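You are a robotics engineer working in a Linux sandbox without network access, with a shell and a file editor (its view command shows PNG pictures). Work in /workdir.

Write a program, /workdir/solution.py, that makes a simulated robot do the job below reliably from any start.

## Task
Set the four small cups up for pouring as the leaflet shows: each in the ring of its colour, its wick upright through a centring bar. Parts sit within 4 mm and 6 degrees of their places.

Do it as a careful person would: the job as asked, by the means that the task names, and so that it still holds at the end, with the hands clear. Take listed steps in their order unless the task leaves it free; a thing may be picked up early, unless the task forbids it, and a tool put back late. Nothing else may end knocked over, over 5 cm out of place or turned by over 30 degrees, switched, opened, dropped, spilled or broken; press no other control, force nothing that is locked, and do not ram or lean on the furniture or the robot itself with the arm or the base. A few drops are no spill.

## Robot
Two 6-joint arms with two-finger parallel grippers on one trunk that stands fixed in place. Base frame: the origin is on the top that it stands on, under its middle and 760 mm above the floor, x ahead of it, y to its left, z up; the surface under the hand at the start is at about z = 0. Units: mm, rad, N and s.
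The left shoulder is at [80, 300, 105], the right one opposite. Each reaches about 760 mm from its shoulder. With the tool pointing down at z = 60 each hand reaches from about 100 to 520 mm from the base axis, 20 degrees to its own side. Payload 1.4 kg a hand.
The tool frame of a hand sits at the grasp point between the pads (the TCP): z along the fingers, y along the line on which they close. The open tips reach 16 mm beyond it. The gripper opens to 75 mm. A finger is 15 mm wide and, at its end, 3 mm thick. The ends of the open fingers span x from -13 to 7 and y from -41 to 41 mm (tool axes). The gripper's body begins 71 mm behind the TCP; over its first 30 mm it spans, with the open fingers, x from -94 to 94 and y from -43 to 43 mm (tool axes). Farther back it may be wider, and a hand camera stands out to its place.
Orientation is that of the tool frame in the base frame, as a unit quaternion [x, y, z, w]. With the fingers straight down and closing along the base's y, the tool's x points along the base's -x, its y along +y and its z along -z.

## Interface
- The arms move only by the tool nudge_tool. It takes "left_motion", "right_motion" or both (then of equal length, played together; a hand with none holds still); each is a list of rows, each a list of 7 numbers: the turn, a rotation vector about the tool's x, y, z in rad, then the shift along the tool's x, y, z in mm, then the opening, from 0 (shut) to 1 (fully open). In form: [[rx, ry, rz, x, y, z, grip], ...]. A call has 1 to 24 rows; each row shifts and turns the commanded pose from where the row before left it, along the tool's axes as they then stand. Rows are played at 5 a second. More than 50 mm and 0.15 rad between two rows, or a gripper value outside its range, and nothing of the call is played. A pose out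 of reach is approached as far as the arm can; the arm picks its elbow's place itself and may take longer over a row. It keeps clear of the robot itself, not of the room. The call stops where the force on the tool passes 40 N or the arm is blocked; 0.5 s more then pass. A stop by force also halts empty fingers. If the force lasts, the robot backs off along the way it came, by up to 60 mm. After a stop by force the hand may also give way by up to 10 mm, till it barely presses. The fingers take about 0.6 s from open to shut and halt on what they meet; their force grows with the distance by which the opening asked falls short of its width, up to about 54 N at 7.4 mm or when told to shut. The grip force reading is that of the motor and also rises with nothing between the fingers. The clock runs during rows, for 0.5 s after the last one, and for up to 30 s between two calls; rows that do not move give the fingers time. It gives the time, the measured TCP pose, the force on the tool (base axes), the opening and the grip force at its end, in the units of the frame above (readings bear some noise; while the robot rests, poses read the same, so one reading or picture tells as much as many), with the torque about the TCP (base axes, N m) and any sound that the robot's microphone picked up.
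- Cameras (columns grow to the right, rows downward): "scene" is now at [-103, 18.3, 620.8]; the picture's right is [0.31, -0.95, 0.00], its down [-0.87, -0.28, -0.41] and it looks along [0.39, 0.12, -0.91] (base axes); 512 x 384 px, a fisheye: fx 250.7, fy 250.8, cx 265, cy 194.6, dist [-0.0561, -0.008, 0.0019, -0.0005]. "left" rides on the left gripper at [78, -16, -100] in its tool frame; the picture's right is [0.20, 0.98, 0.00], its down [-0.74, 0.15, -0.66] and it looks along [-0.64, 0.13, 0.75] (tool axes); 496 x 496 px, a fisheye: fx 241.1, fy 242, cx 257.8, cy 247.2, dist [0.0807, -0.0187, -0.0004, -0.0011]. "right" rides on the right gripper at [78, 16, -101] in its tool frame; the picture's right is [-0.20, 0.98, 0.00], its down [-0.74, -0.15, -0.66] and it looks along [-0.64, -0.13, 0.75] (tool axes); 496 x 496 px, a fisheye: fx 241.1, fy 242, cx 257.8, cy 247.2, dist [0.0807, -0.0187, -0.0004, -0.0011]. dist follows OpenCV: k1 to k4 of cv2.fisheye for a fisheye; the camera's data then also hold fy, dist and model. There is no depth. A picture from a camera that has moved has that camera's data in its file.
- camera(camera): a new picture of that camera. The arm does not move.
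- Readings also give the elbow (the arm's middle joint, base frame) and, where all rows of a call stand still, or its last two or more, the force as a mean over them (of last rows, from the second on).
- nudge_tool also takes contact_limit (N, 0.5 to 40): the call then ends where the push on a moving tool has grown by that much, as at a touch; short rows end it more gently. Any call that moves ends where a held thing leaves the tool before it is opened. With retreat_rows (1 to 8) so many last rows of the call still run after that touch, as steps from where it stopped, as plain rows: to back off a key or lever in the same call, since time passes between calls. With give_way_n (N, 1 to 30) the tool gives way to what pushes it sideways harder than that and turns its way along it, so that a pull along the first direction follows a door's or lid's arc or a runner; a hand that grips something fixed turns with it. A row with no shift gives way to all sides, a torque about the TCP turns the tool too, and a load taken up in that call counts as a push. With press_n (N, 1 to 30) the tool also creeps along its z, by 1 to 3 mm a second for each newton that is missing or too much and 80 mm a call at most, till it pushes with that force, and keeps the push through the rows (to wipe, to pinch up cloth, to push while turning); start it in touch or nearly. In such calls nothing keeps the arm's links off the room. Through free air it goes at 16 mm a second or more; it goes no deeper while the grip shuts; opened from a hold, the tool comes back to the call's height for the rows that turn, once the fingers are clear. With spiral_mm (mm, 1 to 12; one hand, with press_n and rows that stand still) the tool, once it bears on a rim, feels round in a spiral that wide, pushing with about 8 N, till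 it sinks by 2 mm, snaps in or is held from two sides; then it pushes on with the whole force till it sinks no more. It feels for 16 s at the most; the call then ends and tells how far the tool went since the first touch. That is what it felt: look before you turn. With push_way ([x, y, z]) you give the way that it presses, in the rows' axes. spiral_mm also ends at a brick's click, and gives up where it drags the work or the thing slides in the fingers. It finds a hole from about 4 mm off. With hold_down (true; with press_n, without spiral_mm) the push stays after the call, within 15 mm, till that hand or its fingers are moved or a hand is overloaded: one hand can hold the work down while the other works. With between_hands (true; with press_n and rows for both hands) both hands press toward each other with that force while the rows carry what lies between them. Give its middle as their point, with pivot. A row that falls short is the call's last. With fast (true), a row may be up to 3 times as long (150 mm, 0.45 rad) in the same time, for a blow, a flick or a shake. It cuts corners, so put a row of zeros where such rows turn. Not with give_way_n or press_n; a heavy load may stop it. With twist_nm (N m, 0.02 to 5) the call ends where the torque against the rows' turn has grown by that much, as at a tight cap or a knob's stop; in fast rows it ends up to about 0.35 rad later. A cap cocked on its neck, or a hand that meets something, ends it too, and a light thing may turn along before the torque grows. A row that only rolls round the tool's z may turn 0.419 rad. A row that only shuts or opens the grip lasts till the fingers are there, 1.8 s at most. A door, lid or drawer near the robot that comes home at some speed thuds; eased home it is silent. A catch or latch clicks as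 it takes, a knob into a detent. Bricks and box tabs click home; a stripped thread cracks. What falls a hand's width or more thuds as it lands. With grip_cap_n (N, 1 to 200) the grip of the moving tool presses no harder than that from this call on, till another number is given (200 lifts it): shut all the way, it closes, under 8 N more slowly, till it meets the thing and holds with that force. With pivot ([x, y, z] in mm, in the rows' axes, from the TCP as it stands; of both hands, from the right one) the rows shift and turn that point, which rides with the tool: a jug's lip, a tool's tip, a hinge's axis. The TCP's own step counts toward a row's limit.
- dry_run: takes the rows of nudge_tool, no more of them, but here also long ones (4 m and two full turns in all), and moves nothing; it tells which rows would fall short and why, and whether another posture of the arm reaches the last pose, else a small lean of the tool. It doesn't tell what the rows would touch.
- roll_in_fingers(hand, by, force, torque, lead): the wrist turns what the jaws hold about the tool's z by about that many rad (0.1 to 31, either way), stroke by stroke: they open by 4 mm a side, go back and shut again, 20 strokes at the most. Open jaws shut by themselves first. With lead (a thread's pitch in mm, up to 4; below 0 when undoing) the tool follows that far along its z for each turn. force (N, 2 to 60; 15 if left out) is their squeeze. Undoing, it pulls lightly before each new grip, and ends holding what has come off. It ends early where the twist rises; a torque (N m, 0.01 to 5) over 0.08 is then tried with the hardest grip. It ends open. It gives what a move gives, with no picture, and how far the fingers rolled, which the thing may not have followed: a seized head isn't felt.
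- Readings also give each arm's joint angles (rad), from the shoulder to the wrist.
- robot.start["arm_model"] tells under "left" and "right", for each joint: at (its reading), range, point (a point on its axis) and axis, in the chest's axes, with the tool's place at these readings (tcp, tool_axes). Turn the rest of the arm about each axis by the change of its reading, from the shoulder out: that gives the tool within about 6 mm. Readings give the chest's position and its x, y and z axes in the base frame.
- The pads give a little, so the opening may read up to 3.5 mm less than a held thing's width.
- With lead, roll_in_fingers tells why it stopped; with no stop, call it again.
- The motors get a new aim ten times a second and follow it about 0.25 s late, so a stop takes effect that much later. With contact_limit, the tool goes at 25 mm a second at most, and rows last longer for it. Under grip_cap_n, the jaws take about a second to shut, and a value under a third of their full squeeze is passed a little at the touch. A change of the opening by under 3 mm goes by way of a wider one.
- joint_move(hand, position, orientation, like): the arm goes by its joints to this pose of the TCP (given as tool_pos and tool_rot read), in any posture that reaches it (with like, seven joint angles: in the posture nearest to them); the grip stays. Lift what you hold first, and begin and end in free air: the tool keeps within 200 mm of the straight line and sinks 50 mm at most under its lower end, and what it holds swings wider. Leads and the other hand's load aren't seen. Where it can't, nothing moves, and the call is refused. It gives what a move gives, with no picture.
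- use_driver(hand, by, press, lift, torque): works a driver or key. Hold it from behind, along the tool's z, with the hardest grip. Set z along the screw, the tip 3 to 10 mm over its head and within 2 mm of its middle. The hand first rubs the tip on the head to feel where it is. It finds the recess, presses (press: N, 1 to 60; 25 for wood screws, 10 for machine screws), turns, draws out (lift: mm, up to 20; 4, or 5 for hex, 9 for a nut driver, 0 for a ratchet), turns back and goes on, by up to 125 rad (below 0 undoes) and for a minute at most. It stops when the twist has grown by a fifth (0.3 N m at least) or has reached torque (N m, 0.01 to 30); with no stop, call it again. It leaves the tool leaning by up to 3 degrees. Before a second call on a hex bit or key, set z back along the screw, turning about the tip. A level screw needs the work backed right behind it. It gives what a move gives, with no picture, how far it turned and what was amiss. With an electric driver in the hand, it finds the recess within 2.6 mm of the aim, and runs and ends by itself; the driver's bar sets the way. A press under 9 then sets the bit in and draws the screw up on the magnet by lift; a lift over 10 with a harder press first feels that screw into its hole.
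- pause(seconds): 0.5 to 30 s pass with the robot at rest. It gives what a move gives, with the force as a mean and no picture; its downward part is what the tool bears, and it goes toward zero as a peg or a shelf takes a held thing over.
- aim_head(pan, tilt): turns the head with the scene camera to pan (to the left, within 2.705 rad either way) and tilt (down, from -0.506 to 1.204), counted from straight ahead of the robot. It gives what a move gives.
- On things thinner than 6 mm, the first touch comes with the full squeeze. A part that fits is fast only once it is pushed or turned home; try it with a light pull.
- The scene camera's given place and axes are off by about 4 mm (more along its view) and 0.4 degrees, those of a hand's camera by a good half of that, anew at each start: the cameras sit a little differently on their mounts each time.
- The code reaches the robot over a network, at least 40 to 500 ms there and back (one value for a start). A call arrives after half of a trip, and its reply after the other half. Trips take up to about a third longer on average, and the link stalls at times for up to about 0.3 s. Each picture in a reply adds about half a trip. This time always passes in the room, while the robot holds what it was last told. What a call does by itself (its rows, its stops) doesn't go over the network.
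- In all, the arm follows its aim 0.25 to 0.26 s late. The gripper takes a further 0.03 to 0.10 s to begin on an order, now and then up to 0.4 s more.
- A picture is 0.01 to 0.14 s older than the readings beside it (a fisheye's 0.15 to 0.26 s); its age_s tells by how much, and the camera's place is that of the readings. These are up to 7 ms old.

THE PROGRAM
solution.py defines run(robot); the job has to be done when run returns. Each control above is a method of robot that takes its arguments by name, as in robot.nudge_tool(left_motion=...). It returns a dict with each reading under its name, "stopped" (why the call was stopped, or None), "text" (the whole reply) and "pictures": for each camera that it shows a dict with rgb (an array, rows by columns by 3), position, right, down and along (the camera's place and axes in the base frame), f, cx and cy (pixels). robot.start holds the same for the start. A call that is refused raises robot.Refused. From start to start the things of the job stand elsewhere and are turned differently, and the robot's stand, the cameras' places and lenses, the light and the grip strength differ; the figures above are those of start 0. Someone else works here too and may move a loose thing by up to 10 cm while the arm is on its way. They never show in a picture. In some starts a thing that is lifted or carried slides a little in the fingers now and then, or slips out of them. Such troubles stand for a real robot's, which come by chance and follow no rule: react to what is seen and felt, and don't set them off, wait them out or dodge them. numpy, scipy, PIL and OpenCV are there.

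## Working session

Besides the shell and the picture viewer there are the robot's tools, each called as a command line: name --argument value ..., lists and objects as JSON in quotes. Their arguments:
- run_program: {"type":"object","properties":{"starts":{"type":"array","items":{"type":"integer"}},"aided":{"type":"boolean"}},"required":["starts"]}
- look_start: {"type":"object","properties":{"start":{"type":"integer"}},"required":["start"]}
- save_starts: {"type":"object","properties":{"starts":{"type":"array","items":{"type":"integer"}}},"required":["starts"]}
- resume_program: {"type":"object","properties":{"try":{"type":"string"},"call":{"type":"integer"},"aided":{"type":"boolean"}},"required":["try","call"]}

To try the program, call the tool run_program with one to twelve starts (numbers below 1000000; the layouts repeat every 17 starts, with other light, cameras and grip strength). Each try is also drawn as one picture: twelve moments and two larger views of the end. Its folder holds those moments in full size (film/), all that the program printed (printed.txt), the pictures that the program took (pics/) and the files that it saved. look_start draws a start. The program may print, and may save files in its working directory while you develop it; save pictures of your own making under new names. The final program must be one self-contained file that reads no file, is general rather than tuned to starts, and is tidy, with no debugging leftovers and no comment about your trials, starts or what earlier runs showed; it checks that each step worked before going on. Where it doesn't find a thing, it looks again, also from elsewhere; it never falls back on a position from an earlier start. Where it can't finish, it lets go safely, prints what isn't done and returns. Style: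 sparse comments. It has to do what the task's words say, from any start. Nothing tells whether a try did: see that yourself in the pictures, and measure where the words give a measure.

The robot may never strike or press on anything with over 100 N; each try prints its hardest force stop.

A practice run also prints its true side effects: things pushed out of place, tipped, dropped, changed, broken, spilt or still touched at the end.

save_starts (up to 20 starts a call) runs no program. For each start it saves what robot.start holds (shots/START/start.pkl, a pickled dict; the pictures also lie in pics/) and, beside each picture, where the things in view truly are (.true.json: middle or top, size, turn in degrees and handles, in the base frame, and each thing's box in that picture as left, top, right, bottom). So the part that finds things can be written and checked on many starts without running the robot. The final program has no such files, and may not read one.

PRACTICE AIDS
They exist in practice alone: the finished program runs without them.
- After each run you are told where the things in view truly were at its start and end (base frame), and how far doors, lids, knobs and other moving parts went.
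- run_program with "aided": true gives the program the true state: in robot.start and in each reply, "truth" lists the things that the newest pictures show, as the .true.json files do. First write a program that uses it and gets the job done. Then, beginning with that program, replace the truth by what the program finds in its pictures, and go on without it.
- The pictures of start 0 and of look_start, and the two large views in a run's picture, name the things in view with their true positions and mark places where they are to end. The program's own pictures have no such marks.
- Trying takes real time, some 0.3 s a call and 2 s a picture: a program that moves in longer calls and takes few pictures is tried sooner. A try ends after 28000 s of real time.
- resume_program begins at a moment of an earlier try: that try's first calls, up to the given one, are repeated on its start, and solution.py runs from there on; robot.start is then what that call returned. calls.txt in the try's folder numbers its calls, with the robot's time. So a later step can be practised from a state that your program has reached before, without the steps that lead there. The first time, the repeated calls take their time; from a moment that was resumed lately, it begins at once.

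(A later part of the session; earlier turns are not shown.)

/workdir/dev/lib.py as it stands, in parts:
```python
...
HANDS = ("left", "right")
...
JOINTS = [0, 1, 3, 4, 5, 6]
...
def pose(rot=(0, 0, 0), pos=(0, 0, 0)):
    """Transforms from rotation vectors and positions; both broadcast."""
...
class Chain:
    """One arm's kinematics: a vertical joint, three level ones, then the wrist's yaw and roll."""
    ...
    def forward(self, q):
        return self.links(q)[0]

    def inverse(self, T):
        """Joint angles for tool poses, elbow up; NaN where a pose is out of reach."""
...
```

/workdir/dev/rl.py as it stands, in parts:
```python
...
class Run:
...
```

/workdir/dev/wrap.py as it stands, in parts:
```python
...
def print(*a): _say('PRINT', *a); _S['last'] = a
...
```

```bash
cd /workdir; cat src/h_job.py
```

```text
# ---------------------------------------------------------------- the job

AHEAD = np.array([250.0, 0, 0])
HIGH, CRUISE = 50, 110


def apart(A, B):
    """How far two poses differ, in mm at the hand's size."""
    return np.linalg.norm((A - B)[:3] * [60, 60, 60, 1])


class Job:
    def __init__(self, robot):
        self.robot = robot
        self.arms = left, right = [Arm(robot, hand) for hand in HANDS]
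        left.other, right.other = right, left
        self.world = World([arm.chain.base for arm in self.arms])
        self.head_error = np.eye(4)
        self.busy = left
        self.planner = self.seat = self.taken = None

    # ------------------------------------------------------------ moving

    def travel(self, arm, target, height=0, opening=None):
        """Takes the hand up, across and down to a height above a tool pose, as low as is safe."""
        if arm is not self.busy:
            self.park()
            self.busy = arm
        held = self.world.held
        down = arm.rise(target, np.r_[np.linspace(0, height, 6), height + np.arange(10, 240, 10)])
        if not len(down):
            raise Setback(f"out of the {arm.hand} arm's reach")
        down = down[min(5, len(down) - 1):]
        now, goal = arm.tool, arm.chain.forward(down[0])
        if apart(shift((now - goal)[2, 3] * Z) @ goal, now) < 25:
            return arm.move((arm.line(goal), 18), opening=opening)
        up = np.vstack([arm.joints, arm.rise(now, np.arange(10, 240, 10))])
        room = room_for(arm, self.world)
        points = np.vstack(hand_parts(arm.hand, opening or arm.width))[::2]
        if held:
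            points = np.vstack([points, apply(self.seat, held.hull)])
        t, levels = np.linspace(0, 1, 25)[:, None], np.arange(min(now[2, 3], goal[2, 3], 280), 290, 10)

        def route(level, tuck, bow):
            i, j = (int(np.clip((level - T[2, 3]) / 10, 0, len(q) - 1)) for T, q in ((now, up), (goal, down)))
            across = up[i] + t * (down[j] - up[i])
            across += np.sin(np.pi * t) * (tuck * (arm.home - across) * (np.arange(6) > 0) + bow)
            T = arm.chain.forward(across)
            P = apply(T, points)
            lack = (np.maximum(lookup(room.far, P) + 16, 0 if held else CRUISE) - P[..., 2]).max()
            clash = (lookup(room.near, P) - P[..., 2]).max() > 0 or arm.solve(T[2:-2])[1].min() < -0.06
            detour = (i + j) / 10 + 2 * tuck + 3 * np.linalg.norm(bow)
            return clash, detour + 0.3 * np.clip(lack, 0, 60) + 100 * room.intrusion(P).mean(), i, j, across

        routes = [route(level, tuck, np.zeros(6)) for level in levels for tuck in (0, 0.4, 0.8)]
        if all(clash or cost > 12 for clash, cost, *_ in routes):
            rng = self.world.rng
            routes += [route(rng.choice(levels), rng.random(), bow) for bow in rng.normal(size=(150, 6)) * 0.35]
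        clash, _, i, j, across = min(routes, key=lambda route: route[:2])
        if clash:
            raise Setback(f"no free way for the {arm.hand} arm")
        speed = 30 if held else 42
        legs = [(up[1:i + 1], 25)] * (i > 0) + [(across, speed)] + [(down[j::-1], 22)] * (j > 0)
        arm.move(*legs, opening=opening)

    def park(self):
        home = self.busy.chain.forward(self.busy.home)
        if apart(self.busy.tool, home) > 40:
            self.travel(self.busy, home, opening=FULL)

    def withdraw(self, arm, height, more=0):
        """Draws the hand off what is between the fingers, then lifts it some more."""
        T = arm.tool
        off = arm.rise(T, np.linspace(0, height, 7)[1:], way_up(T))
        if len(off):
            further = arm.rise(arm.chain.forward(off[-1]), np.arange(10, more + 1, 10)) if more else []
            arm.move((off, 11), *[(further, 22)] * (len(further) > 0))

    def approach(self, plan, lift, look, replan, opening=None):
        """Hovers high and then low over a planned pose, planning anew after each look, until the plan is steady."""
        height = HIGH
        for _ in range(7):
            if plan.cost == np.inf:
                break
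            self.travel(plan.arm, plan.tool, lift(plan) + height, opening)
            look(plan)
            before, plan = plan, replan(plan)
            change = apart(plan.tool, before.tool) if plan.cost < np.inf and plan.arm is before.arm else np.inf
            if change < 8 and not height:
                return plan
            height = 0 if change < 25 else HIGH
        raise Setback("the hand finds no way in")

    # ------------------------------------------------------------ looking

    def overview(self):
        picture = self.robot.camera(camera="scene")["pictures"]["scene"]
        T = from_axes([picture[axis] for axis in ("right", "down", "along")], picture["position"])
        return View(picture, self.head_error @ T).without([P for arm in self.arms for P in arm.outline(arm.joints)])

    def viewpoints(self, arm, targets, farthest, past=(55, 0, 16), slant=55):
        """Joint angles of safe poses from which the hand's camera sees the targets, past a point of the tool."""
        rng, count = self.world.rng, len(targets)
        yaw, pitch, roll = rng.uniform([-70, -5, -60], [70, 60, 60], (count, 3)).T
        sight = arm.mount[:3, 3] + rng.uniform(210, farthest, (count, 1)) * unit(past - arm.mount[:3, 3])
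        tools = tool_pose(targets, heading(targets - arm.chain.base) + yaw, pitch, roll) @ shift(-sight)
        q, margin = arm.solve(tools)
        q, tools = q[margin > 0.1], tools[margin > 0.1]
        room, P = room_for(arm, self.world), apply(tools, np.vstack(hand_parts(arm.hand, FULL))[::2])
        safe = (P[..., 2] > np.maximum(lookup(room.far, P) + 30, CRUISE + 15)).all(1) & (room.intrusion(P) == 0)
        safe &= (np.linalg.norm(P[..., :2], axis=-1).min(1) > 85) & (angle(spin(tools, sight[0] - arm.mount[:3, 3]), -Z) < slant)
        return q[safe & (np.linalg.norm((tools[:, :3, 3] - arm.chain.base)[:, :2], axis=1) > 190)]

    def survey(self):
        """Finds the jig, the boards, the cups and the clutter from above."""
        world = self.world
        for arm in self.arms:
            up = arm.rise(arm.tool, np.linspace(10, 90, 9))
            arm.move((up, 20), (arm.home, 42))
        for pan, tilt in ((0, 1.0), (0.35, 1.15), (-0.35, 0.9)):
            self.robot.aim_head(pan=pan, tilt=tilt)
            view = self.overview()
            for T, score in world.candidates(world.jig, view, AHEAD, 450)[:1]:
                if score > 0.3:
                    world.jig.T = fit_one(world.jig, [view], T, np.array([8, 8, 0.5, 0.2, 0.2, 4])).T
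            if world.jig.T is not None:
                break
        else:
            raise Setback("the jig is nowhere to be seen")
        for board in (Board(), Board()):
            rest = view.without([thing.outline for thing in world.known()])
            for T, score in world.candidates(board, rest, AHEAD, 520)[:1]:
                board.T = fit_one(board, [rest], T, np.array([8, 8, 0.5, 0.2, 0.2, 3])).T
                world.boards += [board] * bool(score > 0.25)
        world.map_clutter(view)
        for cup in world.cups:
            world.search(cup, view.without([world.jig.outline]), AHEAD, 700)
        world.map_clutter(view)
        return view

    def calibrate(self):
        """Shows the jig to each hand's camera in unlike postures, and from that corrects the arms' readings."""
        world, shots = self.world, []
        for arm in self.arms:
            options = self.viewpoints(arm, np.tile(world.jig.centre, (2500, 1)), 400)
            if not len(options):
                raise Setback(f"the {arm.hand} hand has no view of the jig")
            chosen = [options[np.argmin(np.abs(options - np.median(options, 0)).sum(1))]]
            views, shots = [], shots + [[]]
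            while len(shots[-1]) < 7 and len(views) < 12:
                self.travel(arm, arm.chain.forward(chosen[-1]))
                whole, view = arm.look()
                views.append(whole.seen_from(MOUNTS[arm.hand]))
                x = world.rng.normal(size=(3000, 6)) * [22, 22, 10, 2, 2, 4]
                T = about(world.jig.centre, pose(np.radians(x[:, 3:]), x[:, :3])) @ world.jig.T
                T = climb(world.jig, [view], T, np.array([5, 5, 5, 2, 2, 2]), world.rng, keep=20)[0][0]
                fit = fit_one(world.jig, [view], T, np.array([30, 30, 30, 10, 10, 10]))
                if fit.support > 0.45 and fit.seen > 0.45:
                    shots[-1].append((arm.reading, arm.command, inv(view.T) @ fit.T, whitening(fit, view.eye)))
                unlike = np.linalg.norm((options[:, None] - chosen) * [1, 1.3, 1.3, 1.3, 1, 0.5], axis=-1)
                chosen.append(options[np.argmax(unlike.min(1))])
            if len(shots[-1]) < 3:
                raise Setback(f"the {arm.hand} hand's camera does not find the jig")
            fit = fit_one(Fingers(), views, np.eye(4), np.array([2, 2, 2, 0.01, 0.01, 0.01]), reaches=(10, 10, 8, 6, 4, 3, 2, 2))
            if fit.support > 0.4:
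                arm.mount = inv(fit.T) @ arm.mount
        self.head_error = calibrate(self.arms, shots, world.jig.T) @ inv(world.jig.T)
        for thing in world.known():
            thing.T = self.head_error @ thing.T

    def likely_place(self, thing):
        """Where a thing was last seen; else the board where its like stand, or the one that the cups leave free."""
        world = self.world
        if thing.T is not None:
            return thing.centre
        cups = np.mean([cup.centre for cup in world.cups if cup.sure] or [AHEAD], 0)
        boards = sorted((board.centre for board in world.boards), key=lambda at: np.linalg.norm(at - cups)) or [AHEAD]
        return boards[0 if thing in world.cups else -1]

    def explore(self, wanted, looks=10):
        """Looks for things with the hands' cameras, each time where most is left to be seen."""
        world = self.world
        points = grid(np.arange(-20, 561, 40), np.arange(-680, 681, 40), [20])
        unseen = 1 - 0.9 * (lookup(world.clutter, points) > 100)
        for _ in range(looks):
            missing = [thing for thing in wanted if not thing.sure]
            if not missing:
                return
            interest = unseen * sum(np.exp(-np.linalg.norm(points - self.likely_place(thing), axis=1) / 100) for thing in missing)
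            options = []
            for arm in self.arms:
                for q in self.viewpoints(arm, world.rng.choice(points, 700, p=interest / interest.sum()), 320):
                    c = apply(inv(arm.chain.forward(q)), points) - arm.mount[:3, 3]
                    sight = (ramp(-np.linalg.norm(c, axis=1), -480, -270) * (np.abs(c[:, 1]) < 0.9 * c[:, 2])
                             * (np.abs(c[:, 0] + 0.17 * c[:, 2]) < 0.3 * c[:, 2]))
                    options.append((sight @ interest * (1 if arm is self.busy else 0.8), arm, q, sight))
            _, arm, q, sight = max(options, key=lambda option: option[0])
            unseen = unseen * (1 - 0.9 * sight)
            self.travel(arm, arm.chain.forward(q), opening=FULL)
            view = arm.look()[1]
            world.refresh(view)
            absent = set()
            for thing in missing:
                if thing.seed not in absent and not world.search(thing, view, view.eye, 450):
                    absent.add(thing.seed)

    def go_round(self, thing, eyes):
        """Takes a hand to where its camera sees a thing on the jig freely, and from a new side."""
        target, options = thing.centre * [1, 1, 0] + (thing.outline[:, 2].max() - 12) * Z, []
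        for arm in self.arms:
            q = self.viewpoints(arm, np.tile(target, (2500, 1)), 300, (45 if thing.slant < 50 else 5, 0, 16), 70)
            ways = apply(arm.chain.forward(q), arm.mount[:3, 3]) - target
            P = target + unit(ways)[:, None] * np.arange(45, 200, 8)[:, None]
            costs = (np.abs(angle(ways, Z) - thing.slant) / 7 + np.linalg.norm(ways, axis=1) / 100 + 1.2 * (arm is not self.busy)
                     + 3 * (lookup(room_for(arm, self.world).near, P) > P[..., 2]).any(1))
            for age, eye in enumerate(eyes[::-1]):
                costs += 3 * 0.5 ** age * np.cos(np.radians(heading(ways) - heading(eye - target))) ** 2
            options += [(cost, arm, joints) for cost, joints in zip(costs, q)]
        if options:
            _, arm, q = min(options, key=lambda option: option[0])
            self.travel(arm, arm.chain.forward(q), opening=FULL)

    def confirm(self, rings, here=True):
        """Looks from side after side until things are seen in their rings; says whether all are."""
        world, views, eyes = self.world, [], []
        for _ in range(2 + len(rings) * next(iter(rings)).sides):
            if eyes or not here:
                self.go_round(next(iter(rings)), eyes)
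            view, before = self.busy.look()[1], world.jig.T
            eyes.append(view.eye)
            if world.track_jig(view):
                views = [old.seen_from(world.jig.T @ inv(before) @ old.T) for old in views[-3:]] + [view]
                rings = {thing: ring for thing, ring in rings.items() if not world.judge(thing, ring, views)}
            if not rings:
                return True
        return False

    def find(self, thing, view):
        """Updates a thing from a close view, searching round about if it is not where it was."""
        world = self.world
        if world.on_jig(thing):
            world.track_jig(view)
        if not world.in_cup(thing) and not world.track(thing, view):
            thing.sure = False
            if not world.search(thing, view, thing.centre, 140):
                raise Setback(f"the {thing.name} is not where it was")

    def feel(self, arm, whole):
        """Updates how the held thing sits in the fingers."""
        world, thing = self.world, self.world.held
        if not arm.holds:
            raise Setback(f"the {thing.name} has left the fingers")
        view = whole.seen_from(arm.mount).without(hand_parts(arm.hand, arm.width)[:4], 1)
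        if thing in world.cups:
            view = view.narrowed(np.clip((arm.width + 3) / (2 * CUP_MOUTH), 0.7, 1))
        slack = np.array([2, 0.5, 2, 1.5, 3, 1.5])
        fit = fit_one(thing, [view], self.taken, slack, pivot=8 * Z)
        x = world.rng.normal(size=(2000, 6)) * [6, 0.4, 6, 1.5, 15, 1.5]
        T = about(4 * Z, pose(np.radians(x[:, 3:]), x[:, :3])) @ self.taken
        T = climb(thing, [view], T, np.array([2, 0.1, 2, 0.5, 4, 0.5]), world.rng, keep=12, rounds=6)[0]
        slid = max((fit_one(thing, [view], guess, slack, pivot=8 * Z) for guess in T[::4]), key=lambda fit: fit.support)
        if slid.support > max(fit.support + 0.15, thing.least_support):
            fit, self.taken = slid, slid.T
        if fit.support > 0.7 * thing.least_support:
            self.seat = fit.T

    # ------------------------------------------------------------ handling

    def fetch(self, planner, plan):
        """Takes a thing and lifts it."""
        world, thing = self.world, planner.thing

        def lift(plan):
            return max(thing.outline[:, 2].max() - plan.tool[2, 3] + 26, 28)

        def look(plan):
            view = plan.arm.look()[1]
            self.find(thing, view)
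            world.refresh(view, thing)

        plan = self.approach(plan, lift, look, planner.pick, FULL)
        arm, way = plan.arm, way_up(plan.tool)
        over = arm.chain.forward(arm.rise(plan.tool, np.linspace(0, lift(plan), 6), way)[-1])
        arm.move((arm.line(over), 10), opening=thing.opening)
        arm.aim(over, 8 * Z, 1.5)
        arm.move((arm.rise(plan.tool, np.linspace(0, lift(plan), 6), way)[::-1], 9))
        arm.aim(plan.tool, 8 * Z, 1.3)
        thing.ring = None
        arm.grip(*[thing.closed(plan.tool)] * 7, grip_cap_n=thing.force)
        if not arm.holds:
            arm.grip(thing.opening)
            thing.sure = False
            raise Setback(f"the fingers missed the {thing.name}")
        self.seat = inv(arm.tool) @ thing.T
        self.seat = self.taken = shift(-apply(self.seat, apply(inv(thing.T) @ plan.tool, 8 * Z))[1] * Y) @ self.seat
        world.held, self.planner = thing, planner
        self.withdraw(arm, lift(plan) if thing.outline[:, 2].min() < BOARD_TOP + 3 else 30)

    def deliver(self):
        """Takes the held thing to its ring or to a stay, lets go and checks how it ended."""
        world, arm, planner, thing = self.world, self.busy, self.planner, self.world.held
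        wicks = [other for other in world.seated(planner.ring) if other in world.wicks and planner.ring and thing in world.bars]

        def lift(plan):
            return thing.hover if plan.final else 28

        def look(plan):
            whole, view = arm.look()
            self.feel(arm, whole)
            view = view.without([apply(arm.tool @ self.seat, thing.hull)], 3)
            if plan.final and not world.track_jig(view):
                raise Setback("the jig is not where it was")
            world.refresh(view)

        self.feel(arm, arm.look()[0])
        plan = self.approach(planner.put(arm, self.seat), lift, look, lambda like: planner.put(arm, self.seat, like))
        foot = self.seat[:3, 3]
        aside = np.zeros(3)
        for wick in wicks * plan.final:
            aside = (apply(wick.T, WICK_H * Z) - plan.outcome[:3, 3]) * [1, 1, 0]
        heights = np.linspace(0, lift(plan), 9)
        path = arm.rise(plan.tool, heights, way_up(plan.tool) if not plan.final else Z, foot, aside * ramp(heights, -4, 14)[:, None])
        arm.aim(arm.chain.forward(path[-1]), foot, 1.0)
        arm.move((path[::-1], 7))
        arm.aim(arm.chain.forward(path[0]), foot, 1.2)
        arm.grip(thing.parting, thing.parting)
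        thing.T, world.held = plan.outcome, None
        self.withdraw(arm, max(thing.outline[:, 2].max() - arm.tool[2, 3] + 26, 28), 30)
        arm.grip(FULL)
        if plan.final:
            self.confirm({thing: planner.ring})
        else:
            self.find(thing, arm.look()[1])

    def recover(self):
        """Frees the busy hand after a setback; what it can't deliver it sets down."""
        arm, thing = self.busy, self.world.held
        if thing:
            there = arm.holds
            thing.T, thing.tries = arm.tool @ self.seat, thing.tries + 1
            if there and thing.tries % 3:
                return self.withdraw(arm, 25)
            drop = (thing.T - self.world.settler(thing)(thing.T))[2, 3]
            if there and drop > 2:
                arm.move((arm.line(shift(-drop * Z) @ arm.tool), 8))
            thing.T, thing.sure, self.world.held = shift(-drop * Z) @ thing.T, False, None
            arm.grip(thing.opening, thing.opening)
        self.withdraw(arm, 40)

    # ------------------------------------------------------------ order of work

    def next_moves(self):
        """The things to move next with their rings, best first; no ring means: out of the way."""
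        world = self.world
        for k, stage in enumerate(world.stages):
            free = [thing for thing in stage if not thing.ring]
            rings = [ring for ring in RINGS if not any(thing.ring == ring for thing in stage)]
            if not rings:
                continue
            self.explore(free)
            free, moves = [thing for thing in free if thing.sure], []
            for ring in rings:
                at = apply(world.jig.T, world.jig.rings[ring])
                blocking = {thing for thing in world.known() if thing.sure and (
                    any(thing in later for later in world.stages[k + 1:]) if thing.ring == ring else
                    not thing.ring and np.linalg.norm((thing.outline - at)[:, :2], axis=1).min() < CUP_MOUTH)}
                far = np.linalg.norm(at - np.mean([thing.centre for thing in free] or [at], 0))
                moves += [((thing.tries // 3, not blocking, -far, np.linalg.norm(thing.centre - at)), thing, ring)
                          for thing in free if blocking <= {thing} and getattr(thing, "colour", ring) == ring]
                moves += [((thing.tries // 3, 2, -thing.centre[2], 0), thing, None) for thing in blocking]
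            if not moves:
                raise Setback("not found: " + ", ".join(thing.name for thing in stage if not thing.sure))
            return [move[1:] for move in sorted(moves, key=lambda move: move[0])]
        return []

    def step(self):
        """Does the next move; says whether there was one."""
        if not self.world.held:
            moves = self.next_moves()
            if not moves:
                return False
            for thing, ring in moves:
                if ring and self.world.off_place(thing, ring) < 25 and (self.confirm({thing: ring}, False) or not thing.sure):
                    return True
                planner = Planner(self.world, self.arms, thing, ring)
                plan = planner.pick()
                if plan.cost < np.inf:
                    break
            else:
                raise Setback("no way to take the " + moves[0][0].name)
            thing.tries += 1
            self.fetch(planner, plan)
        self.deliver()
        return True

    def work(self):
        view = self.survey()
        self.calibrate()
        self.explore(self.world.loose)
        self.world.map_clutter(view.seen_from(self.head_error @ view.T))
        setbacks = 0
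        for _ in range(60):
            try:
                if not self.step():
                    return
            except Setback as setback:
                print(setback)
                setbacks += 1
                self.recover()
                if setbacks > 12:
                    return


def run(robot):
    job = Job(robot)
    try:
        job.work()
        job.park()
    except (Setback, robot.Refused) as setback:
        print(setback)
    undone = [thing.name for thing in job.world.loose if not thing.ring]
    print("not in place: " + ", ".join(undone) if undone else "all cups, wicks and bars are in place")
```

```bash
cd /workdir; sed -n 150,222p src/b_view.py; cat dev/ev.py dev/tr.sh dev/rl.py dev/x5.py dev/mock.py
```

```text
        strength = strength * ramp(np.roll(value, 4, 1) - np.roll(value, -4, 1), 0.03, 0.35)
    before, after = np.roll(response, 1, 1), np.roll(response, -1, 1)
    clear = view.sample(view.open, line) > 0.9
    strength = strength * (response >= before) * (response > after) * (np.abs(steps) <= reach) * clear
    pick = np.arange(len(P)), np.argmax(strength * np.exp(-(steps / reach) ** 2), 1)
    fine = 0.25 * (before - after)[pick] / np.minimum((before + after - 2 * response)[pick], -1e-6)
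    seen = clear[:, len(steps) // 2]
    return uv + normal * (steps[pick[1]] + np.clip(fine, -0.3, 0.3))[:, None], normal, strength[pick] * seen, seen


Fit = namedtuple("Fit", "T support seen information")


def fit_edges(sights, T, slack, pivot=None, reaches=(6, 4, 3, 2, 2)):
    """Fits a pose to edges in pictures.

    sights lists (thing, its pose in the fitted frame, view); slack is T's spread in mm and in degrees about pivot.
    """
    pivot = apply(T, sights[0][0].middle) if pivot is None else pivot
    scale = np.r_[slack[:3], np.radians(slack[3:])]

    def moved(x):
        return about(pivot, pose((x * scale)[..., 3:], (x * scale)[..., :3])) @ T

    x = np.zeros(6)
    for reach in reaches:
        matches = []
        for thing, seat, view in sights:
            now = moved(x) @ seat
            for P, along, out, cue, weight in thing.edges(apply(inv(now), view.eye)):
                bare = ~view.buried(apply(now, P))
                if bare.any():
                    along, out = (spin(now, np.broadcast_to(v, P.shape)[bare]) for v in (along, out))
                    uv, normal, *rates = find_edges(view, apply(now, P[bare]), along, out, cue, reach)
                    weights = weight * np.linalg.norm(np.cross(along, unit(apply(now, P[bare]) - view.eye)), axis=1)
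                    matches.append((view, apply(seat, P[bare]), uv, normal, weights * np.array([*rates, bare[bare]])))
        if not matches:
            return Fit(T, 0.0, 0.0, np.zeros((6, 6)))
        strength, seen, weights = np.hstack([match[-1] for match in matches])
        for _ in range(3):
            tries = moved(x + np.vstack([np.zeros(6), 1e-3 * np.eye(6)]))
            errors = np.hstack([dot(view.project(apply(tries, P)) - uv, normal) for view, P, uv, normal, _ in matches])
            J = (errors[1:] - errors[0]) / 1e-3
            trust = strength / (1 + (errors[0] / (0.5 * reach)) ** 2) ** 2 / (0.35 * reach) ** 2
            information = (J * trust) @ J.T + np.eye(6)
            x = x - np.linalg.solve(information, (J * trust) @ errors[0] + x)
    support = (strength * np.exp(-errors[0] ** 2)).sum() / (seen.sum() + 1e-6)
    return Fit(moved(x), support, seen.sum() / weights.sum(), information / np.outer(scale, scale))


def fit_one(thing, views, T, slack, **options):
    return fit_edges([(thing, np.eye(4), view) for view in views], T, slack, **options)


def climb(thing, views, T, spread, rng, settle=lambda T: T, keep=120, rounds=9):
    """Improves the most promising of many poses by random steps; returns them best first, with scores."""
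    def rate(T):
        return sum(thing.score(view, T) for view in views) / len(views) + thing.likelihood(T)

    T = T[np.argsort(-rate(T))[:keep]]
    for k in range(rounds):
        x = rng.normal(size=(len(T), 24, 6)) * (rng.random((len(T), 24, 6)) < 0.6) * spread * 0.78 ** k
        x[:, 0] = 0
        tries = settle(about(apply(T, thing.middle)[:, None], pose(np.radians(x[..., 3:]), x[..., :3])) @ T[:, None])
        scores = rate(tries.reshape(-1, 4, 4)).reshape(len(T), -1)
        T, scores = tries[np.arange(len(T)), scores.argmax(1)], scores.max(1)
    order = np.argsort(-scores)
    return T[order], scores[order]


def propose(thing, view, near, radius, rng, settle, count):
    """Resting poses that put some point of a thing on pixels that look like it."""
    weight = np.clip(view.maps[thing.seed] - 0.25, 0, 0.5) * view.open
"""ev.py run [from to]: one line of events per run"""
import sys,re,glob
for d in sorted(glob.glob('/workdir/runs/'+sys.argv[1]),key=lambda s:int(s.split('start')[-1])):
    a,b=map(int,sys.argv[2:4]) if len(sys.argv)>2 else (0,9999); o=[]
    for l in open(d+'/trace.txt'):
        m=re.match(r'\[ *(\d+) +\d+\] *(.*)',l)
        if not m or not a<=int(m[1])<=b: continue
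        n,t=m[1],m[2]
        if t.startswith('FETCH'):
            x=re.match(r'FETCH (.*?) -> (\w+) (\w)\w+ c([\d.]+)',t); o.append(f"{n}:{x[1].replace(' cup','').replace('wick','w').replace('bar','b')[:3]}>{x[2][:1]}{x[3].upper()}"+(f'({x[4]})' if float(x[4])>2.5 else ''))
        elif t.startswith('=> ring'): o.append('ok' if 'None' not in t else '--')
        elif t.startswith('PRINT'): o.append('{'+re.sub('the | cup|stopped in row \\d+ \\(\\w+ hand\\): |; the comm.*','',t[6:])[:38].replace('is not where it was','LOST')+'}')
        elif t.startswith('!! TEXT'): o.append('<'+t[8:50]+'>')
    r=[]
    for x in o:
        if r and r[-1][0]==x: r[-1][1]+=1
        else: r.append([x,1])
    print(d.split('/')[-1][4:],' '.join(x+(f'x{k}' if k>1 else '') for x,k in r))
#!/bin/bash
# tr.sh run from to : compact trace (only the thing being handled)
awk -F'[][ ]+' -v a=$2 -v b=$3 '$2>=a && $2<=b' /workdir/runs/$1/trace.txt | awk '/FETCH/{n=$0; sub(/.*FETCH /,"",n); sub(/ .*/,"",n)} !/ track / || index($0," track " n " ")' | grep -v "search.*False\|DELIVER" | sed -E 's/\[ +/[/g; s/ +/ /g; s/ yaw -?[0-9.]+$//; s/true tilt/tt/; s/ final=False//' | cut -c1-${4:-175}
from util import *
import os
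class Run:
    def __init__(s,name):
        s.dir=glob.glob(f'/workdir/runs/{name}')[0]; s.L=pickle.load(open(s.dir+'/log.pkl','rb'))
        s.calls=s.L['calls']; s.looks={l['n']:l for l in s.L['looks']}; s.start=s.L['start']
        s.files=dict(zip([i+1 for i,c in enumerate(s.calls) if c[0]=='camera'],sorted(glob.glob(s.dir+'/pics/*.png'))[3:]))
    def pic(s,n):
        name,k,r=s.calls[n-1]; c=k['camera']; p=dict(r['pictures'][c])
        p['rgb']=cv2.imread(s.files[n])[...,::-1].copy(); return p
    def views(s,n):
        l=s.looks[n]
        if l['hand']=='scene':
            v=View(s.pic(n),l['T']); R=type('R',(),dict(start=s.start))
            return v,v.without([P for h,q in zip(HANDS,l['joints']) for P in Arm(R,h).outline(q)])
        v=View(s.pic(n),l['tool']@l['mount'])
        return v,v.without([apply(l['tool'],P) for P in hand_parts(l['hand'],l['width'])[:4]],3)
    def world(s,n):
        l=s.looks[n] if n else s.L['end']; W=World([Chain(s.start,h).base for h in HANDS]); W.jig.T=l['jig']
        for T in l['boards']: b=Board(); b.T=T; W.boards.append(b)
        for t,x in zip(W.loose,l['loose']): t.T,t.sure,t.ring=x[:3]
        W.held=None if l['held'] is None else W.loose[l['held']]
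        W.clutter=np.float32(s.L['clutter'])*15; W.depth=CELL*cv2.distanceTransform(np.uint8(W.clutter>0),cv2.DIST_L2,3)
        return W
    def img(s,n):
        im=s.pic(n)['rgb']; return label(np.ascontiguousarray(im[::-1,::-1] if im.shape[0]==496 else im),str(n),20)
if __name__=='__main__':
    r=Run(sys.argv[1]); ns=list(map(int,sys.argv[2:])); mont([r.img(n) for n in ns],min(len(ns),3),'/workdir/dev/m.png',1 if len(ns)<7 else .8)
from rl import *
import re
for d in sorted(glob.glob('/workdir/runs/013*'),key=lambda s:int(s.split('start')[-1])):
    r=Run(os.path.basename(d)); K={h:Chain(r.start,h) for h in HANDS}; last=-9; shown=0
    cmd={h:K[h].forward(np.array(r.start[h+'_joint angles'])[JOINTS]) for h in HANDS}
    for i,(name,k,rep) in enumerate(r.calls):
        if name!='nudge_tool': continue
        h='left' if 'left_motion' in k else 'right'; Q=[]
        for row in k[h+'_motion']: cmd[h]=cmd[h]@pose(row[:3],row[3:6]); Q.append(K[h].inverse(cmd[h]))
        Q=np.array(Q); q=np.array(rep[h+'_joint angles'])[JOINTS]
        if rep['stopped']: cmd[h]=K[h].forward(q)
        if 'out of reach' in rep['text']:
            if i-last>25 and shown<2:
                shown+=1; t=[l for l in rep['text'].split('\n') if 'out of reach' in l][0]
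                print(d[-7:],i+1,t[:230]); j=np.nanargmin([K[h].margin(x) for x in Q]); print('   rows',len(Q),'worst',j,Q[j],'margin',round(K[h].margin(Q[j]),3),'\n   end cmd',Q[-1],'got',q)
            last=i
print(K['left'].limits.T, K['right'].limits.T)
from util import *
from p1 import truth_of
import os
lib.LEAD*=1e-4; lib.GIVE*=0
class Robot:
    class Refused(Exception): pass
    def __init__(s,n):
        s.start=pickle.load(open(f'../shots/{n}/start.pkl','rb')); s.state=dict(s.start); s.K={h:Chain(s.start,h) for h in HANDS}
        s.T={h:s.K[h].forward(np.array(s.start[h+'_joint angles'])[JOINTS]) for h in HANDS}; s.t=0; s.calls=0; s.pics=0; s.w=5
    def nudge_tool(s,left_motion=None,right_motion=None,**k):
        h='left' if left_motion else 'right'; rows=left_motion or right_motion; s.calls+=1; s.t+=len(rows)*.2+.8
        assert len(rows)<=24
        for r in rows:
            assert np.linalg.norm(r[:3])<=.15 and np.linalg.norm(r[3:6])<=50 and 0<=r[6]<=1
            s.T[h]=s.T[h]@pose(r[:3],r[3:6]); q=s.K[h].inverse(s.T[h])
            if s.K[h].margin(q)<-.01: print('   LIMIT',h,q)
        s.state[h+'_joint angles']=np.insert(q,2,0); s.state[h+'_width']=max(r[6]*75,s.w); s.state['stopped']=None
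        return dict(s.state)
    def aim_head(s,**k): pass
    def camera(s,camera): s.pics+=1; return s.start
def truth_all(n):
    L=truth_of(n); f=f'../runs/007_start{n}/log.pkl'; scene=None
    if os.path.exists(f):
        D=pickle.load(open(f,'rb')); seen={(t['name'],tuple(t['centre'])) for t in L}
        for e in D['log']:
            for t in e.get('truth') or []:
                if not any(t['name']==u['name'] and np.linalg.norm(np.subtract(t['centre'],u['centre']))<8 for u in L): L.append(t)
        e=[e for e in D['log'] if e['tag']=='scene'][1]
        scene=View(e['p'],camT(e['p'])).without([P for h in HANDS for P in Arm(type('R',(),dict(start=D['start'])),h).outline(e['qs'][h])])
    return L,scene
def survey(s):
    W=s.world; L,scene=truth_all(N)
    for arm in s.arms: arm.move((arm.rise(arm.tool,np.linspace(10,90,9)),20),(arm.home,42))
    W.jig.T=true_jig(L)
    B=[t for t in L if 'board' in t['name']]
    wk=[t for t in L if 'waxed' in t['name']]
    y=wk[0]['centre'][1]
    B=[shift([*t['centre'][:2],9])@turn(Z,t['yaw']+90) for t in B]
    for c in (y+58,y+565):
        if not any(abs(T[1,3]-c)<100 for T in B): B.append(shift([310,c,9]))
    for T in B: b=Board(); b.T=T; W.boards.append(b)
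    if scene is not None:
        World.map0(W,scene)
        for cup in W.cups: W.search0(cup,scene.without([W.jig.outline]),AHEAD,700)
    cups=[t for t in L if NAMES.get(t['name']) is Cup]; rest=[]
    for t in cups:
        m=[c for c in W.cups if c.sure and np.linalg.norm(c.centre-t['centre'])<25]
        if m: m[0].T=shift(t['centre']-m[0].centre)@m[0].T
        else: rest.append(t)
    for c,t in zip([c for c in W.cups if not c.sure],rest): c.T=shift(t['centre'])@turn(Y,t['tilt'])@shift(-c.middle); c.sure=True
    for k,w in enumerate(W.wicks): w.T=shift([*wk[k]['centre'][:2],9] if k<len(wk) else [220+60*k,y,9]); w.sure=True
    for b,t in zip(W.bars,[t for t in L if 'bar' in t['name'] and 'board' not in t['name']]):
        c=[shift(t['centre'])@turn(Z,t['yaw'])@turn(a,t['tilt'])@shift(-5.5*Z) for a in ((X,) if t['tilt']>80 else (Y,-Y))]
        c=[(abs((W.settler(b)(T)-T)[2,3]),T) for T in c]; b.T=min(c,key=lambda x:x[0])[1]; b.sure=True
    for t in W.loose:
        if t.T is None: print('missing',t.name); t.T=shift([300,y+100,9]); t.sure=True
    if scene is not None: World.map0(W,scene)
    return V()
def calibrate_(s):
    for a in s.arms:
        q=s.viewpoints(a,np.tile(s.world.jig.centre,(2500,1)),400); print(' viewpoints',a.hand,len(q),np.ptp(q,axis=0))
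        for k in range(3): s.travel(a,a.chain.forward(q[k]))
World.search0=World.search; World.map0=World.map_clutter; World.map_clutter=lambda *a:0
Job.survey=survey; Job.calibrate=calibrate_; Job.feel=lambda *a:True
World.track=World.track_jig=World.refresh=lambda *a:True
def judge(s,t,ring,views):
    if len(views)>=t.sides:
        t.ring=ring
        if t.sides>1: print('      views',[(round(angle(v.eye-t.centre-31*Z,Z)),round(heading(v.eye-t.centre)),round(np.linalg.norm(v.eye-t.centre))) for v in views])
    return bool(t.ring)
World.judge=judge
class V:
    T=np.eye(4)
    def __init__(s,eye=None): s.eye=eye
    def without(s,*a): return s
    def seen_from(s,*a): return s
Arm.look=lambda s:(s.robot.camera(s.hand),V((s.tool@s.mount)[:3,3]))[1:]*2
r0=Job.recover
def recover(s): raise SystemExit
Job.recover=recover
f0,d0,a0=Job.fetch,Job.deliver,Job.approach
def desc(a,T):
    q,m=a.solve(T); r=T[:3,3]-a.chain.base
    return f'{a.hand[0]} {T[:3,3].round()} r{np.hypot(*r[:2]):.0f} lean{angle(T[:3,2],-Z):.0f} j6 {np.degrees(q[4]):.0f} j7 {np.degrees(q[5]):.0f} m{m:.2f}'
def fetch(s,planner,plan):
    t=planner.thing; s.robot.w={Cup:47,Wick:2,Bar:15}[type(t)]
    print(f' {t.name[:6]:6}->{str(planner.ring)[:2]} tilt{angle(t.T[:3,2],Z):3.0f} c{plan.cost:4.1f}',desc(plan.arm,plan.tool),end=' => '); f0(s,planner,plan)
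def approach(s,*a):
    p=a0(s,*a)
    if s.world.held: print('FINAL' if p.final else f'stay tilt{angle(p.outcome[:3,2],Z):.0f}',f'c{p.cost:.1f}',desc(p.arm,p.tool))
    return p
Job.fetch=fetch; Job.approach=approach
if __name__=='__main__':
    for N in map(int,sys.argv[1:]):
        print('==',N); r=Robot(N); t=time.time(); run(r); print(f'sim {r.t:.0f}s calls {r.calls} pics {r.pics} cpu {time.time()-t:.0f}')
```

```bash
cd /workdir/dev; python ev.py '013*'; python x5.py 2>&1 | cut -c1-330
```

```text
start0 48:pin>pL(7.6) -- 74:pin>pL(2.8) ok 99:blu>bL ok 122:ora>oL ok 142:gre>gL ok 165:w1>gR ok 195:w0>oR ok 221:w2>pR ok 248:w3>bR ok 275:b1>gR {hand finds no way in} 280:b2>gR(5.5) ok 308:b1>oR(2.7) ok 334:b3>pR ok {no way to take bar}x12 {not in place: bar}
start2 41:pin>pL(6.1) -- 76:pin>pR(2.8) ok 106:blu>bL ok 129:ora>oL ok 152:gre>gL ok 176:w0>gR ok 202:w1>oR ok 231:w2>pR -- 277:w2>pL ok 306:w3>bR ok 338:b0>gR -- 363:b1>gL <left hand out of reach, approached as far >x12 {fingers missed bar} <left hand out of reach, approached as far >x2 395:b1>gL {no free way for left arm} <left hand out of reach, approached as far > 396:b1>gL <left hand out of reach, approached as far >x12 {no free way for left arm} {row 1 steps farther than a row can; no} {not in place: bar, bar, bar, bar}
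start3 47:pin>pL ok 68:blu>bL(6.8) -- 93:blu>bR ok 121:gre>gL ok 145:ora>oL ok 166:w0>gR <right hand out of reach, approached as far> ok 196:w2>oR {fingers missed wick} 213:w2>oR {fingers missed wick} 230:w2>oR {fingers missed wick} 247:w1>oL -- 286:w1>oL ok 313:w3>pR {fingers missed wick} 331:w3>pR {fingers missed wick} 348:w3>pR {fingers missed wick} 365:w2>pR {fingers missed wick} 382:w2>pR {fingers missed wick} 399:w2>pR {fingers missed wick} 416:w3>pR {fingers missed wick} 433:w3>pR {fingers missed wick} 450:w3>pR {fingers missed wick} 467:w2>pR {fingers missed wick} {not in place: wick, wick, bar, bar, ba}
start4 <left hand out of reach, approached as far > 39:pin>pL(6.1) -- 72:pin>pR {right arm stopped: held thing left too} 87:pin>pR {right arm stopped: held thing left too}x2 <left hand out of reach, approached as far > 119:blu>bR ok 148:gre>gL <left hand out of reach, approached as far >x9 {fingers missed green} <left hand out of reach, approached as far >x5 {left arm stopped: arm was blocked}x3 194:gre>gL ok 222:ora>oR ok <left hand out of reach, approached as far > {not found: pink} <left hand out of reach, approached as far >x2 345:pin>pR <left hand out of reach, approached as far > ok 371:w0>gR {row 1 steps farther than a row can; no} {not in place: wick, wick, wick, wick, }
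start6 43:pin>pL ok 73:blu>bR(5.7) -- 97:blu>bR ok 120:gre>gL ok 147:ora>oL ok 174:w0>gR ok 201:w1>oR ok 230:w2>pR {fingers missed wick} 246:w2>pR(7.5) -- 267:w2>pR ok 295:w3>bR ok 321:b1>gR ok 348:b2>oR ok 374:b0>pR <right hand out of reach, approached as far>x2 <left hand out of reach, approached as far > -- <left hand out of reach, approached as far > 413:b3>bR {row 1 steps farther than a row can; no} {not in place: bar, bar}
start7 44:pin>pR ok 71:blu>bL ok 99:gre>gR ok 128:ora>oR ok 152:w0>gR ok 185:w2>oR -- 225:w2>oR -- 266:w2>oR ok 295:w1>pR ok 322:w3>bR -- 361:w3>bR ok 389:b2>oR(3.4) {hand finds no way in} 392:b0>oR(4.2) ok 417:b3>gR ok 442:b2>bR {hand finds no way in} 446:b1>bR ok {no way to take bar}x11 {not in place: bar}
start9 57:blu>bR ok 88:pin>pL(6.7) {pink has left fingers} 105:pin>pL(7.1) -- 129:ora>oR ok 152:gre>gR ok 174:pin>pR(2.7) {fingers missed pink} 189:pin>pR(2.7) ok 222:w0>gR ok 252:w2>oR ok 275:w1>pR ok 305:w3>bR ok 335:b1>gR(4.3) {hand finds no way in} 338:b2>gR(6.7) ok 366:b1>oR {hand finds no way in} 373:b3>oR -- 411:b3>oL(3.5) ok 446:b0>pR ok {no way to take bar}x9 {not in place: bar}
start10 46:pin>pL ok 68:blu>bL ok 89:gre>gL ok 112:ora>oL ok 134:w0>gR ok 162:w1>oR ok 193:w2>pR ok 222:w3>bR ok 247:b0>gL ok {no way to take bar}x13 {not in place: bar, bar, bar}
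start11 42:pin>pL(4.0) ok 67:blu>bL {blue has left fingers} 88:gre>gL(5.8) <heard: crack> {left arm stopped: held thing left tool} 103:gre>gL(5.8) -- 124:ora>oL ok 146:gre>gL {green has left fingers} 162:gre>gL(2.8) <left hand out of reach, approached as far > ok 192:w1>oL <left hand out of reach, approached as far >x10 {fingers missed wick} <left hand out of reach, approached as far >x2 218:w2>oL <left hand out of reach, approached as far >x2 {no free way for left arm} <left hand out of reach, approached as far > 223:w3>oR <left hand out of reach, approached as far > <right hand out of reach, approached as far> {jig LOST} <right hand out of reach, approached as far> {jig LOST} {row 1 steps farther than a row can; no} {not in place: wick, wick, wick, wick, }
start13 45:blu>bL ok 73:pin>pL(5.9) -- 101:pin>pL ok 124:ora>oL ok 148:gre>gL(4.3) <left hand out of reach, approached as far >x2 {fingers missed green} {no way to take green}x12 {not in place: green, wick, wick, wick,}
start14 48:blu>bL ok 69:pin>pL(5.2) <left hand out of reach, approached as far >x3 -- {row 1 steps farther than a row can; no} {not in place: orange, green, pink, wic}
start15 45:pin>pL {pink LOST} 53:pin>pL {pink LOST} 60:pin>pL {pink LOST} 67:blu>bR(5.9) {right arm stopped: held thing left too} {blue has left fingers} 97:gre>gL ok 130:ora>oR ok 157:pin>pL {pink has left fingers} 179:pin>pL -- 214:blu>bR(2.7) {right arm stopped: held thing left too} 226:blu>bR(2.8) {right arm stopped: held thing left too} 239:blu>bR(2.6) ok 274:pin>pR ok 303:w0>gR {wick has left fingers} 321:w0>gR ok 345:w2>oR ok 370:w1>pR ok 396:w3>bR ok 422:b3>gR ok 445:b2>oR ok 473:b1>bR(3.6) --
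_start2 367 left hand out of reach, approached as far as the arm can: row 16 (row 16: the arm would meet the other arm; short by 12.0 mm and 0.035 rad)
   rows 21 worst 15 [ 1.55  0.68  0.89  1.45  1.36 -0.42] margin 0.083 
   end cmd [ 1.55  0.61  1.1   1.26  1.37 -0.41] got [ 1.52  0.65  0.9   1.44  1.38 -0.4 ]
_start3 195 right hand out of reach, approached as far as the arm can: row 22 (row 22: the arm would meet the other arm; short by 4.0 mm and 0.052 rad)
   rows 23 worst 1 [ 1.03  0.57  0.98  1.34  1.2  -1.5 ] margin 0.192 
   end cmd [1.48 0.64 0.91 1.34 2.08 1.07] got [1.46 0.62 0.93 1.34 2.04 0.99]
_start4 117 left hand out of reach, approached as far as the arm can: row 22 (row 22: the arm can't take that pose from this posture; short by 5.0 mm and 0.017 rad)
   rows 24 worst 22 [ 1.23  0.68  0.46  1.38  1.25 -0.37] margin 0.156 
   end cmd [ 1.23  0.69  0.57  1.31  1.25 -0.37] got [ 1.17  0.69  0.32  1.41  1.2  -0.37]
_start4 155 left hand out of reach, approached as far as the arm can: row 2 (row 2: joint 4 at its end (1 is at the shoulder); short by 12.0 mm and 0.035 rad)
   rows 9 worst 2 [0.44 0.82 0.54 1.43 1.35 0.16] margin 0.107 
   end cmd [0.47 0.8  0.69 1.42 1.49 0.21] got [0.39 0.92 0.28 1.44 1.24 0.16]
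_start6 386 right hand out of reach, approached as far as the arm can: row 1 (row 1: the arm would meet the robot's body; short by 12.0 mm and 0.035 rad)
   rows 6 worst 4 [-1.59 -0.29  2.35  0.98  1.61 -0.23] margin 0.56 
   end cmd [-1.59 -0.29  2.35  0.98  1.61 -0.23] got [-1.62 -0.22  2.44  0.82  1.59 -0.27]
start11 179 left hand out of reach, approached as far as the arm can: row 7 (row 7: the arm would meet the robot's body; short by 4.0 mm and 0.0 rad)
   rows 9 worst 7 [ 1.38 -0.83  2.76  0.6   2.29  0.75] margin 0.296 
   end cmd [ 1.38 -0.83  2.76  0.6   2.29  0.75] got [ 1.37 -0.84  2.69  0.67  2.29  0.75]
start13 153 left hand out of reach, approached as far as the arm can: row 7 (row 7: the arm would meet the robot's body; short by 7.0 mm and 0.105 rad)
   rows 8 worst 6 [-0.43 -0.41  2.3   1.43  1.37  0.17] margin 0.102 
   end cmd [-0.43 -0.41  2.3   1.43  1.37  0.17] got [-0.43 -0.49  2.28  1.44  1.35  0.11]
start14 88 left hand out of reach, approached as far as the arm can: row 5 (row 5: the arm would meet the robot's body; short by 5.0 mm and 0.0 rad)
   rows 10 worst 8 [ 1.31 -0.75  2.9   0.01  1.96  0.25] margin 0.15 
   end cmd [ 1.31 -0.75  2.9   0.01  1.96  0.25] got [ 1.32 -0.8   2.81  0.16  1.97  0.26]
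[[-2.58 -1.54  0.03 -1.54  0.03 -2.06]
 [ 3.02  2.06  3.05  1.54  3.11  2.06]] [[-2.58 -1.54  0.03 -1.54  0.03 -2.06]
 [ 3.02  2.06  3.05  1.54  3.11  2.06]]
```

```bash
cd /workdir/dev; cat > x6.py <<'E'
from rl import *
import re
np.set_printoptions(precision=2,suppress=True,linewidth=200)
for nm,ns in (('013_start2',[367]),('013_start3',[195,196,197,198,199]),('013_start4',[117,118]),('013_start6',[386,387,388]),('013_start11',[179,180,181]),('013_start13',[153,154]),('013_start14',[88,89,90])):
    r=Run(nm); K={h:Chain(r.start,h) for h in HANDS}
    cmd={h:K[h].forward(np.array(r.start[h+'_joint angles'])[JOINTS]) for h in HANDS}
    for i,(name,k,rep) in enumerate(r.calls):
        if name!='nudge_tool': continue
        h='left' if 'left_motion' in k else 'right'; Q=[]
        for row in k[h+'_motion']: cmd[h]=cmd[h]@pose(row[:3],row[3:6]); Q.append(K[h].inverse(cmd[h]))
        q=np.array(rep[h+'_joint angles'])[JOINTS]
        if rep['stopped']: cmd[h]=K[h].forward(q)
        if i+1 in ns:
            t=[l for l in rep['text'].split('\n') if 'reach' in l]
            T=K[h].forward(q)
            print(nm,i+1,h,len(Q),t,'\n    cmd',cmd[h][:3,3].round(),'got-cmd',(T-cmd[h])[:3,3].round(1),'dq',q-Q[-1], 'keys',[x for x in rep if not x.startswith(('left','right'))] if i+1==367 else '')
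E
python x6.py; ls /workdir/runs | sed 's/_start.*//' | sort | uniq -c; grep -l dry_run /workdir/runs/*/calls.txt | head
```

```text
013_start2 367 left 21 ['left hand out of reach, approached as far as the arm can: row 16 (row 16: the arm would meet the other arm; short by 12.0 mm and 0.035 rad)'] 
    cmd [  54. -123.  103.] got-cmd [11.   3.8 32.4] dq [-0.02  0.04 -0.2   0.18  0.01  0.01] keys ['stopped', 'text', 'time_s', 'chest position', 'chest axes', 'head pan, tilt', 'truth', 'pictures']
013_start3 195 right 23 ['right hand out of reach, approached as far as the arm can: row 22 (row 22: the arm would meet the other arm; short by 4.0 mm and 0.052 rad)'] 
    cmd [150. 153. 145.] got-cmd [ 0.4 -7.6  2.1] dq [-0.01 -0.02  0.02 -0.   -0.04 -0.08] keys 
013_start3 197 right 14 [] 
    cmd [ 349. -179.  175.] got-cmd [16.6  6.3  3.6] dq [ 0.01  0.11 -0.13  0.06  0.02 -0.03] keys 
013_start3 199 right 8 [] 
    cmd [ 351. -178.  124.] got-cmd [16.2  4.1  2.3] dq [ 0.01  0.11 -0.13  0.07  0.01 -0.07] keys 
013_start4 117 left 24 ["left hand out of reach, approached as far as the arm can: row 22 (row 22: the arm can't take that pose from this posture; short by 5.0 mm and 0.017 rad)"] 
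    cmd [ 188. -180.  220.] got-cmd [19.2 12.9 65.2] dq [-0.06  0.01 -0.25  0.1  -0.05  0.  ] keys 
013_start4 118 left 6 [] 
    cmd [ 191. -172.  219.] got-cmd [15.7  7.9 43.7] dq [-0.06 -0.03 -0.1   0.04 -0.08 -0.  ] keys 
013_start6 386 right 6 ["right hand out of reach, approached as far as the arm can: row 1 (row 1: the arm would meet the robot's body; short by 12.0 mm and 0.035 rad)"] 
    cmd [  39. -470.   51.] got-cmd [ -2.2  -4.7 -32.3] dq [-0.02  0.06  0.09 -0.16 -0.02 -0.03] keys 
013_start6 388 right 24 [] 
    cmd [ 216. -280.  151.] got-cmd [ -7.4  -2.9 -45.5] dq [-0.   -0.04  0.2  -0.14  0.    0.  ] keys 
013_start11 179 left 9 ["left hand out of reach, approached as far as the arm can: row 7 (row 7: the arm would meet the robot's body; short by 4.0 mm and 0.0 rad)"] 
    cmd [178. 143.  56.] got-cmd [ 3.3  1.2 18.4] dq [-0.01 -0.01 -0.07  0.07  0.01  0.  ] keys 
013_start11 180 left 5 [] 
    cmd [183. 144.  56.] got-cmd [-2.1  0.6 17.9] dq [-0.01 -0.01 -0.08  0.09 -0.04 -0.04] keys 
013_start11 181 left 5 [] 
    cmd [183. 145.  55.] got-cmd [-2.7  0.2 19.3] dq [-0.01 -0.01 -0.09  0.1  -0.04 -0.04] keys 
013_start13 153 left 8 ["left hand out of reach, approached as far as the arm can: row 7 (row 7: the arm would meet the robot's body; short by 7.0 mm and 0.105 rad)"] 
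    cmd [151. 297. 104.] got-cmd [ 2.1 -0.4  9.4] dq [ 0.   -0.08 -0.02  0.01 -0.02 -0.06] keys 
013_start14 88 left 10 ["left hand out of reach, approached as far as the arm can: row 5 (row 5: the arm would meet the robot's body; short by 5.0 mm and 0.0 rad)"] 
    cmd [174.  77.  47.] got-cmd [-0.  -0.2 25.6] dq [ 0.01 -0.05 -0.09  0.14  0.01  0.01] keys 
013_start14 89 left 7 [] 
    cmd [174.  79.  42.] got-cmd [-1.4 -1.  29.6] dq [-0.01 -0.06 -0.11  0.18 -0.02 -0.01] keys 
013_start14 90 left 9 [] 
    cmd [175.  80.  40.] got-cmd [-2.   0.2 36.2] dq [-0.   -0.06 -0.15  0.23 -0.01 -0.  ] keys 
      1 002
      1 003
      1 004
      1 005
      2 006
     12 007
      4 008
      6 009
      1 010
      6 011
      4 012
     12 013
/workdir/runs/004_start0/calls.txt
```

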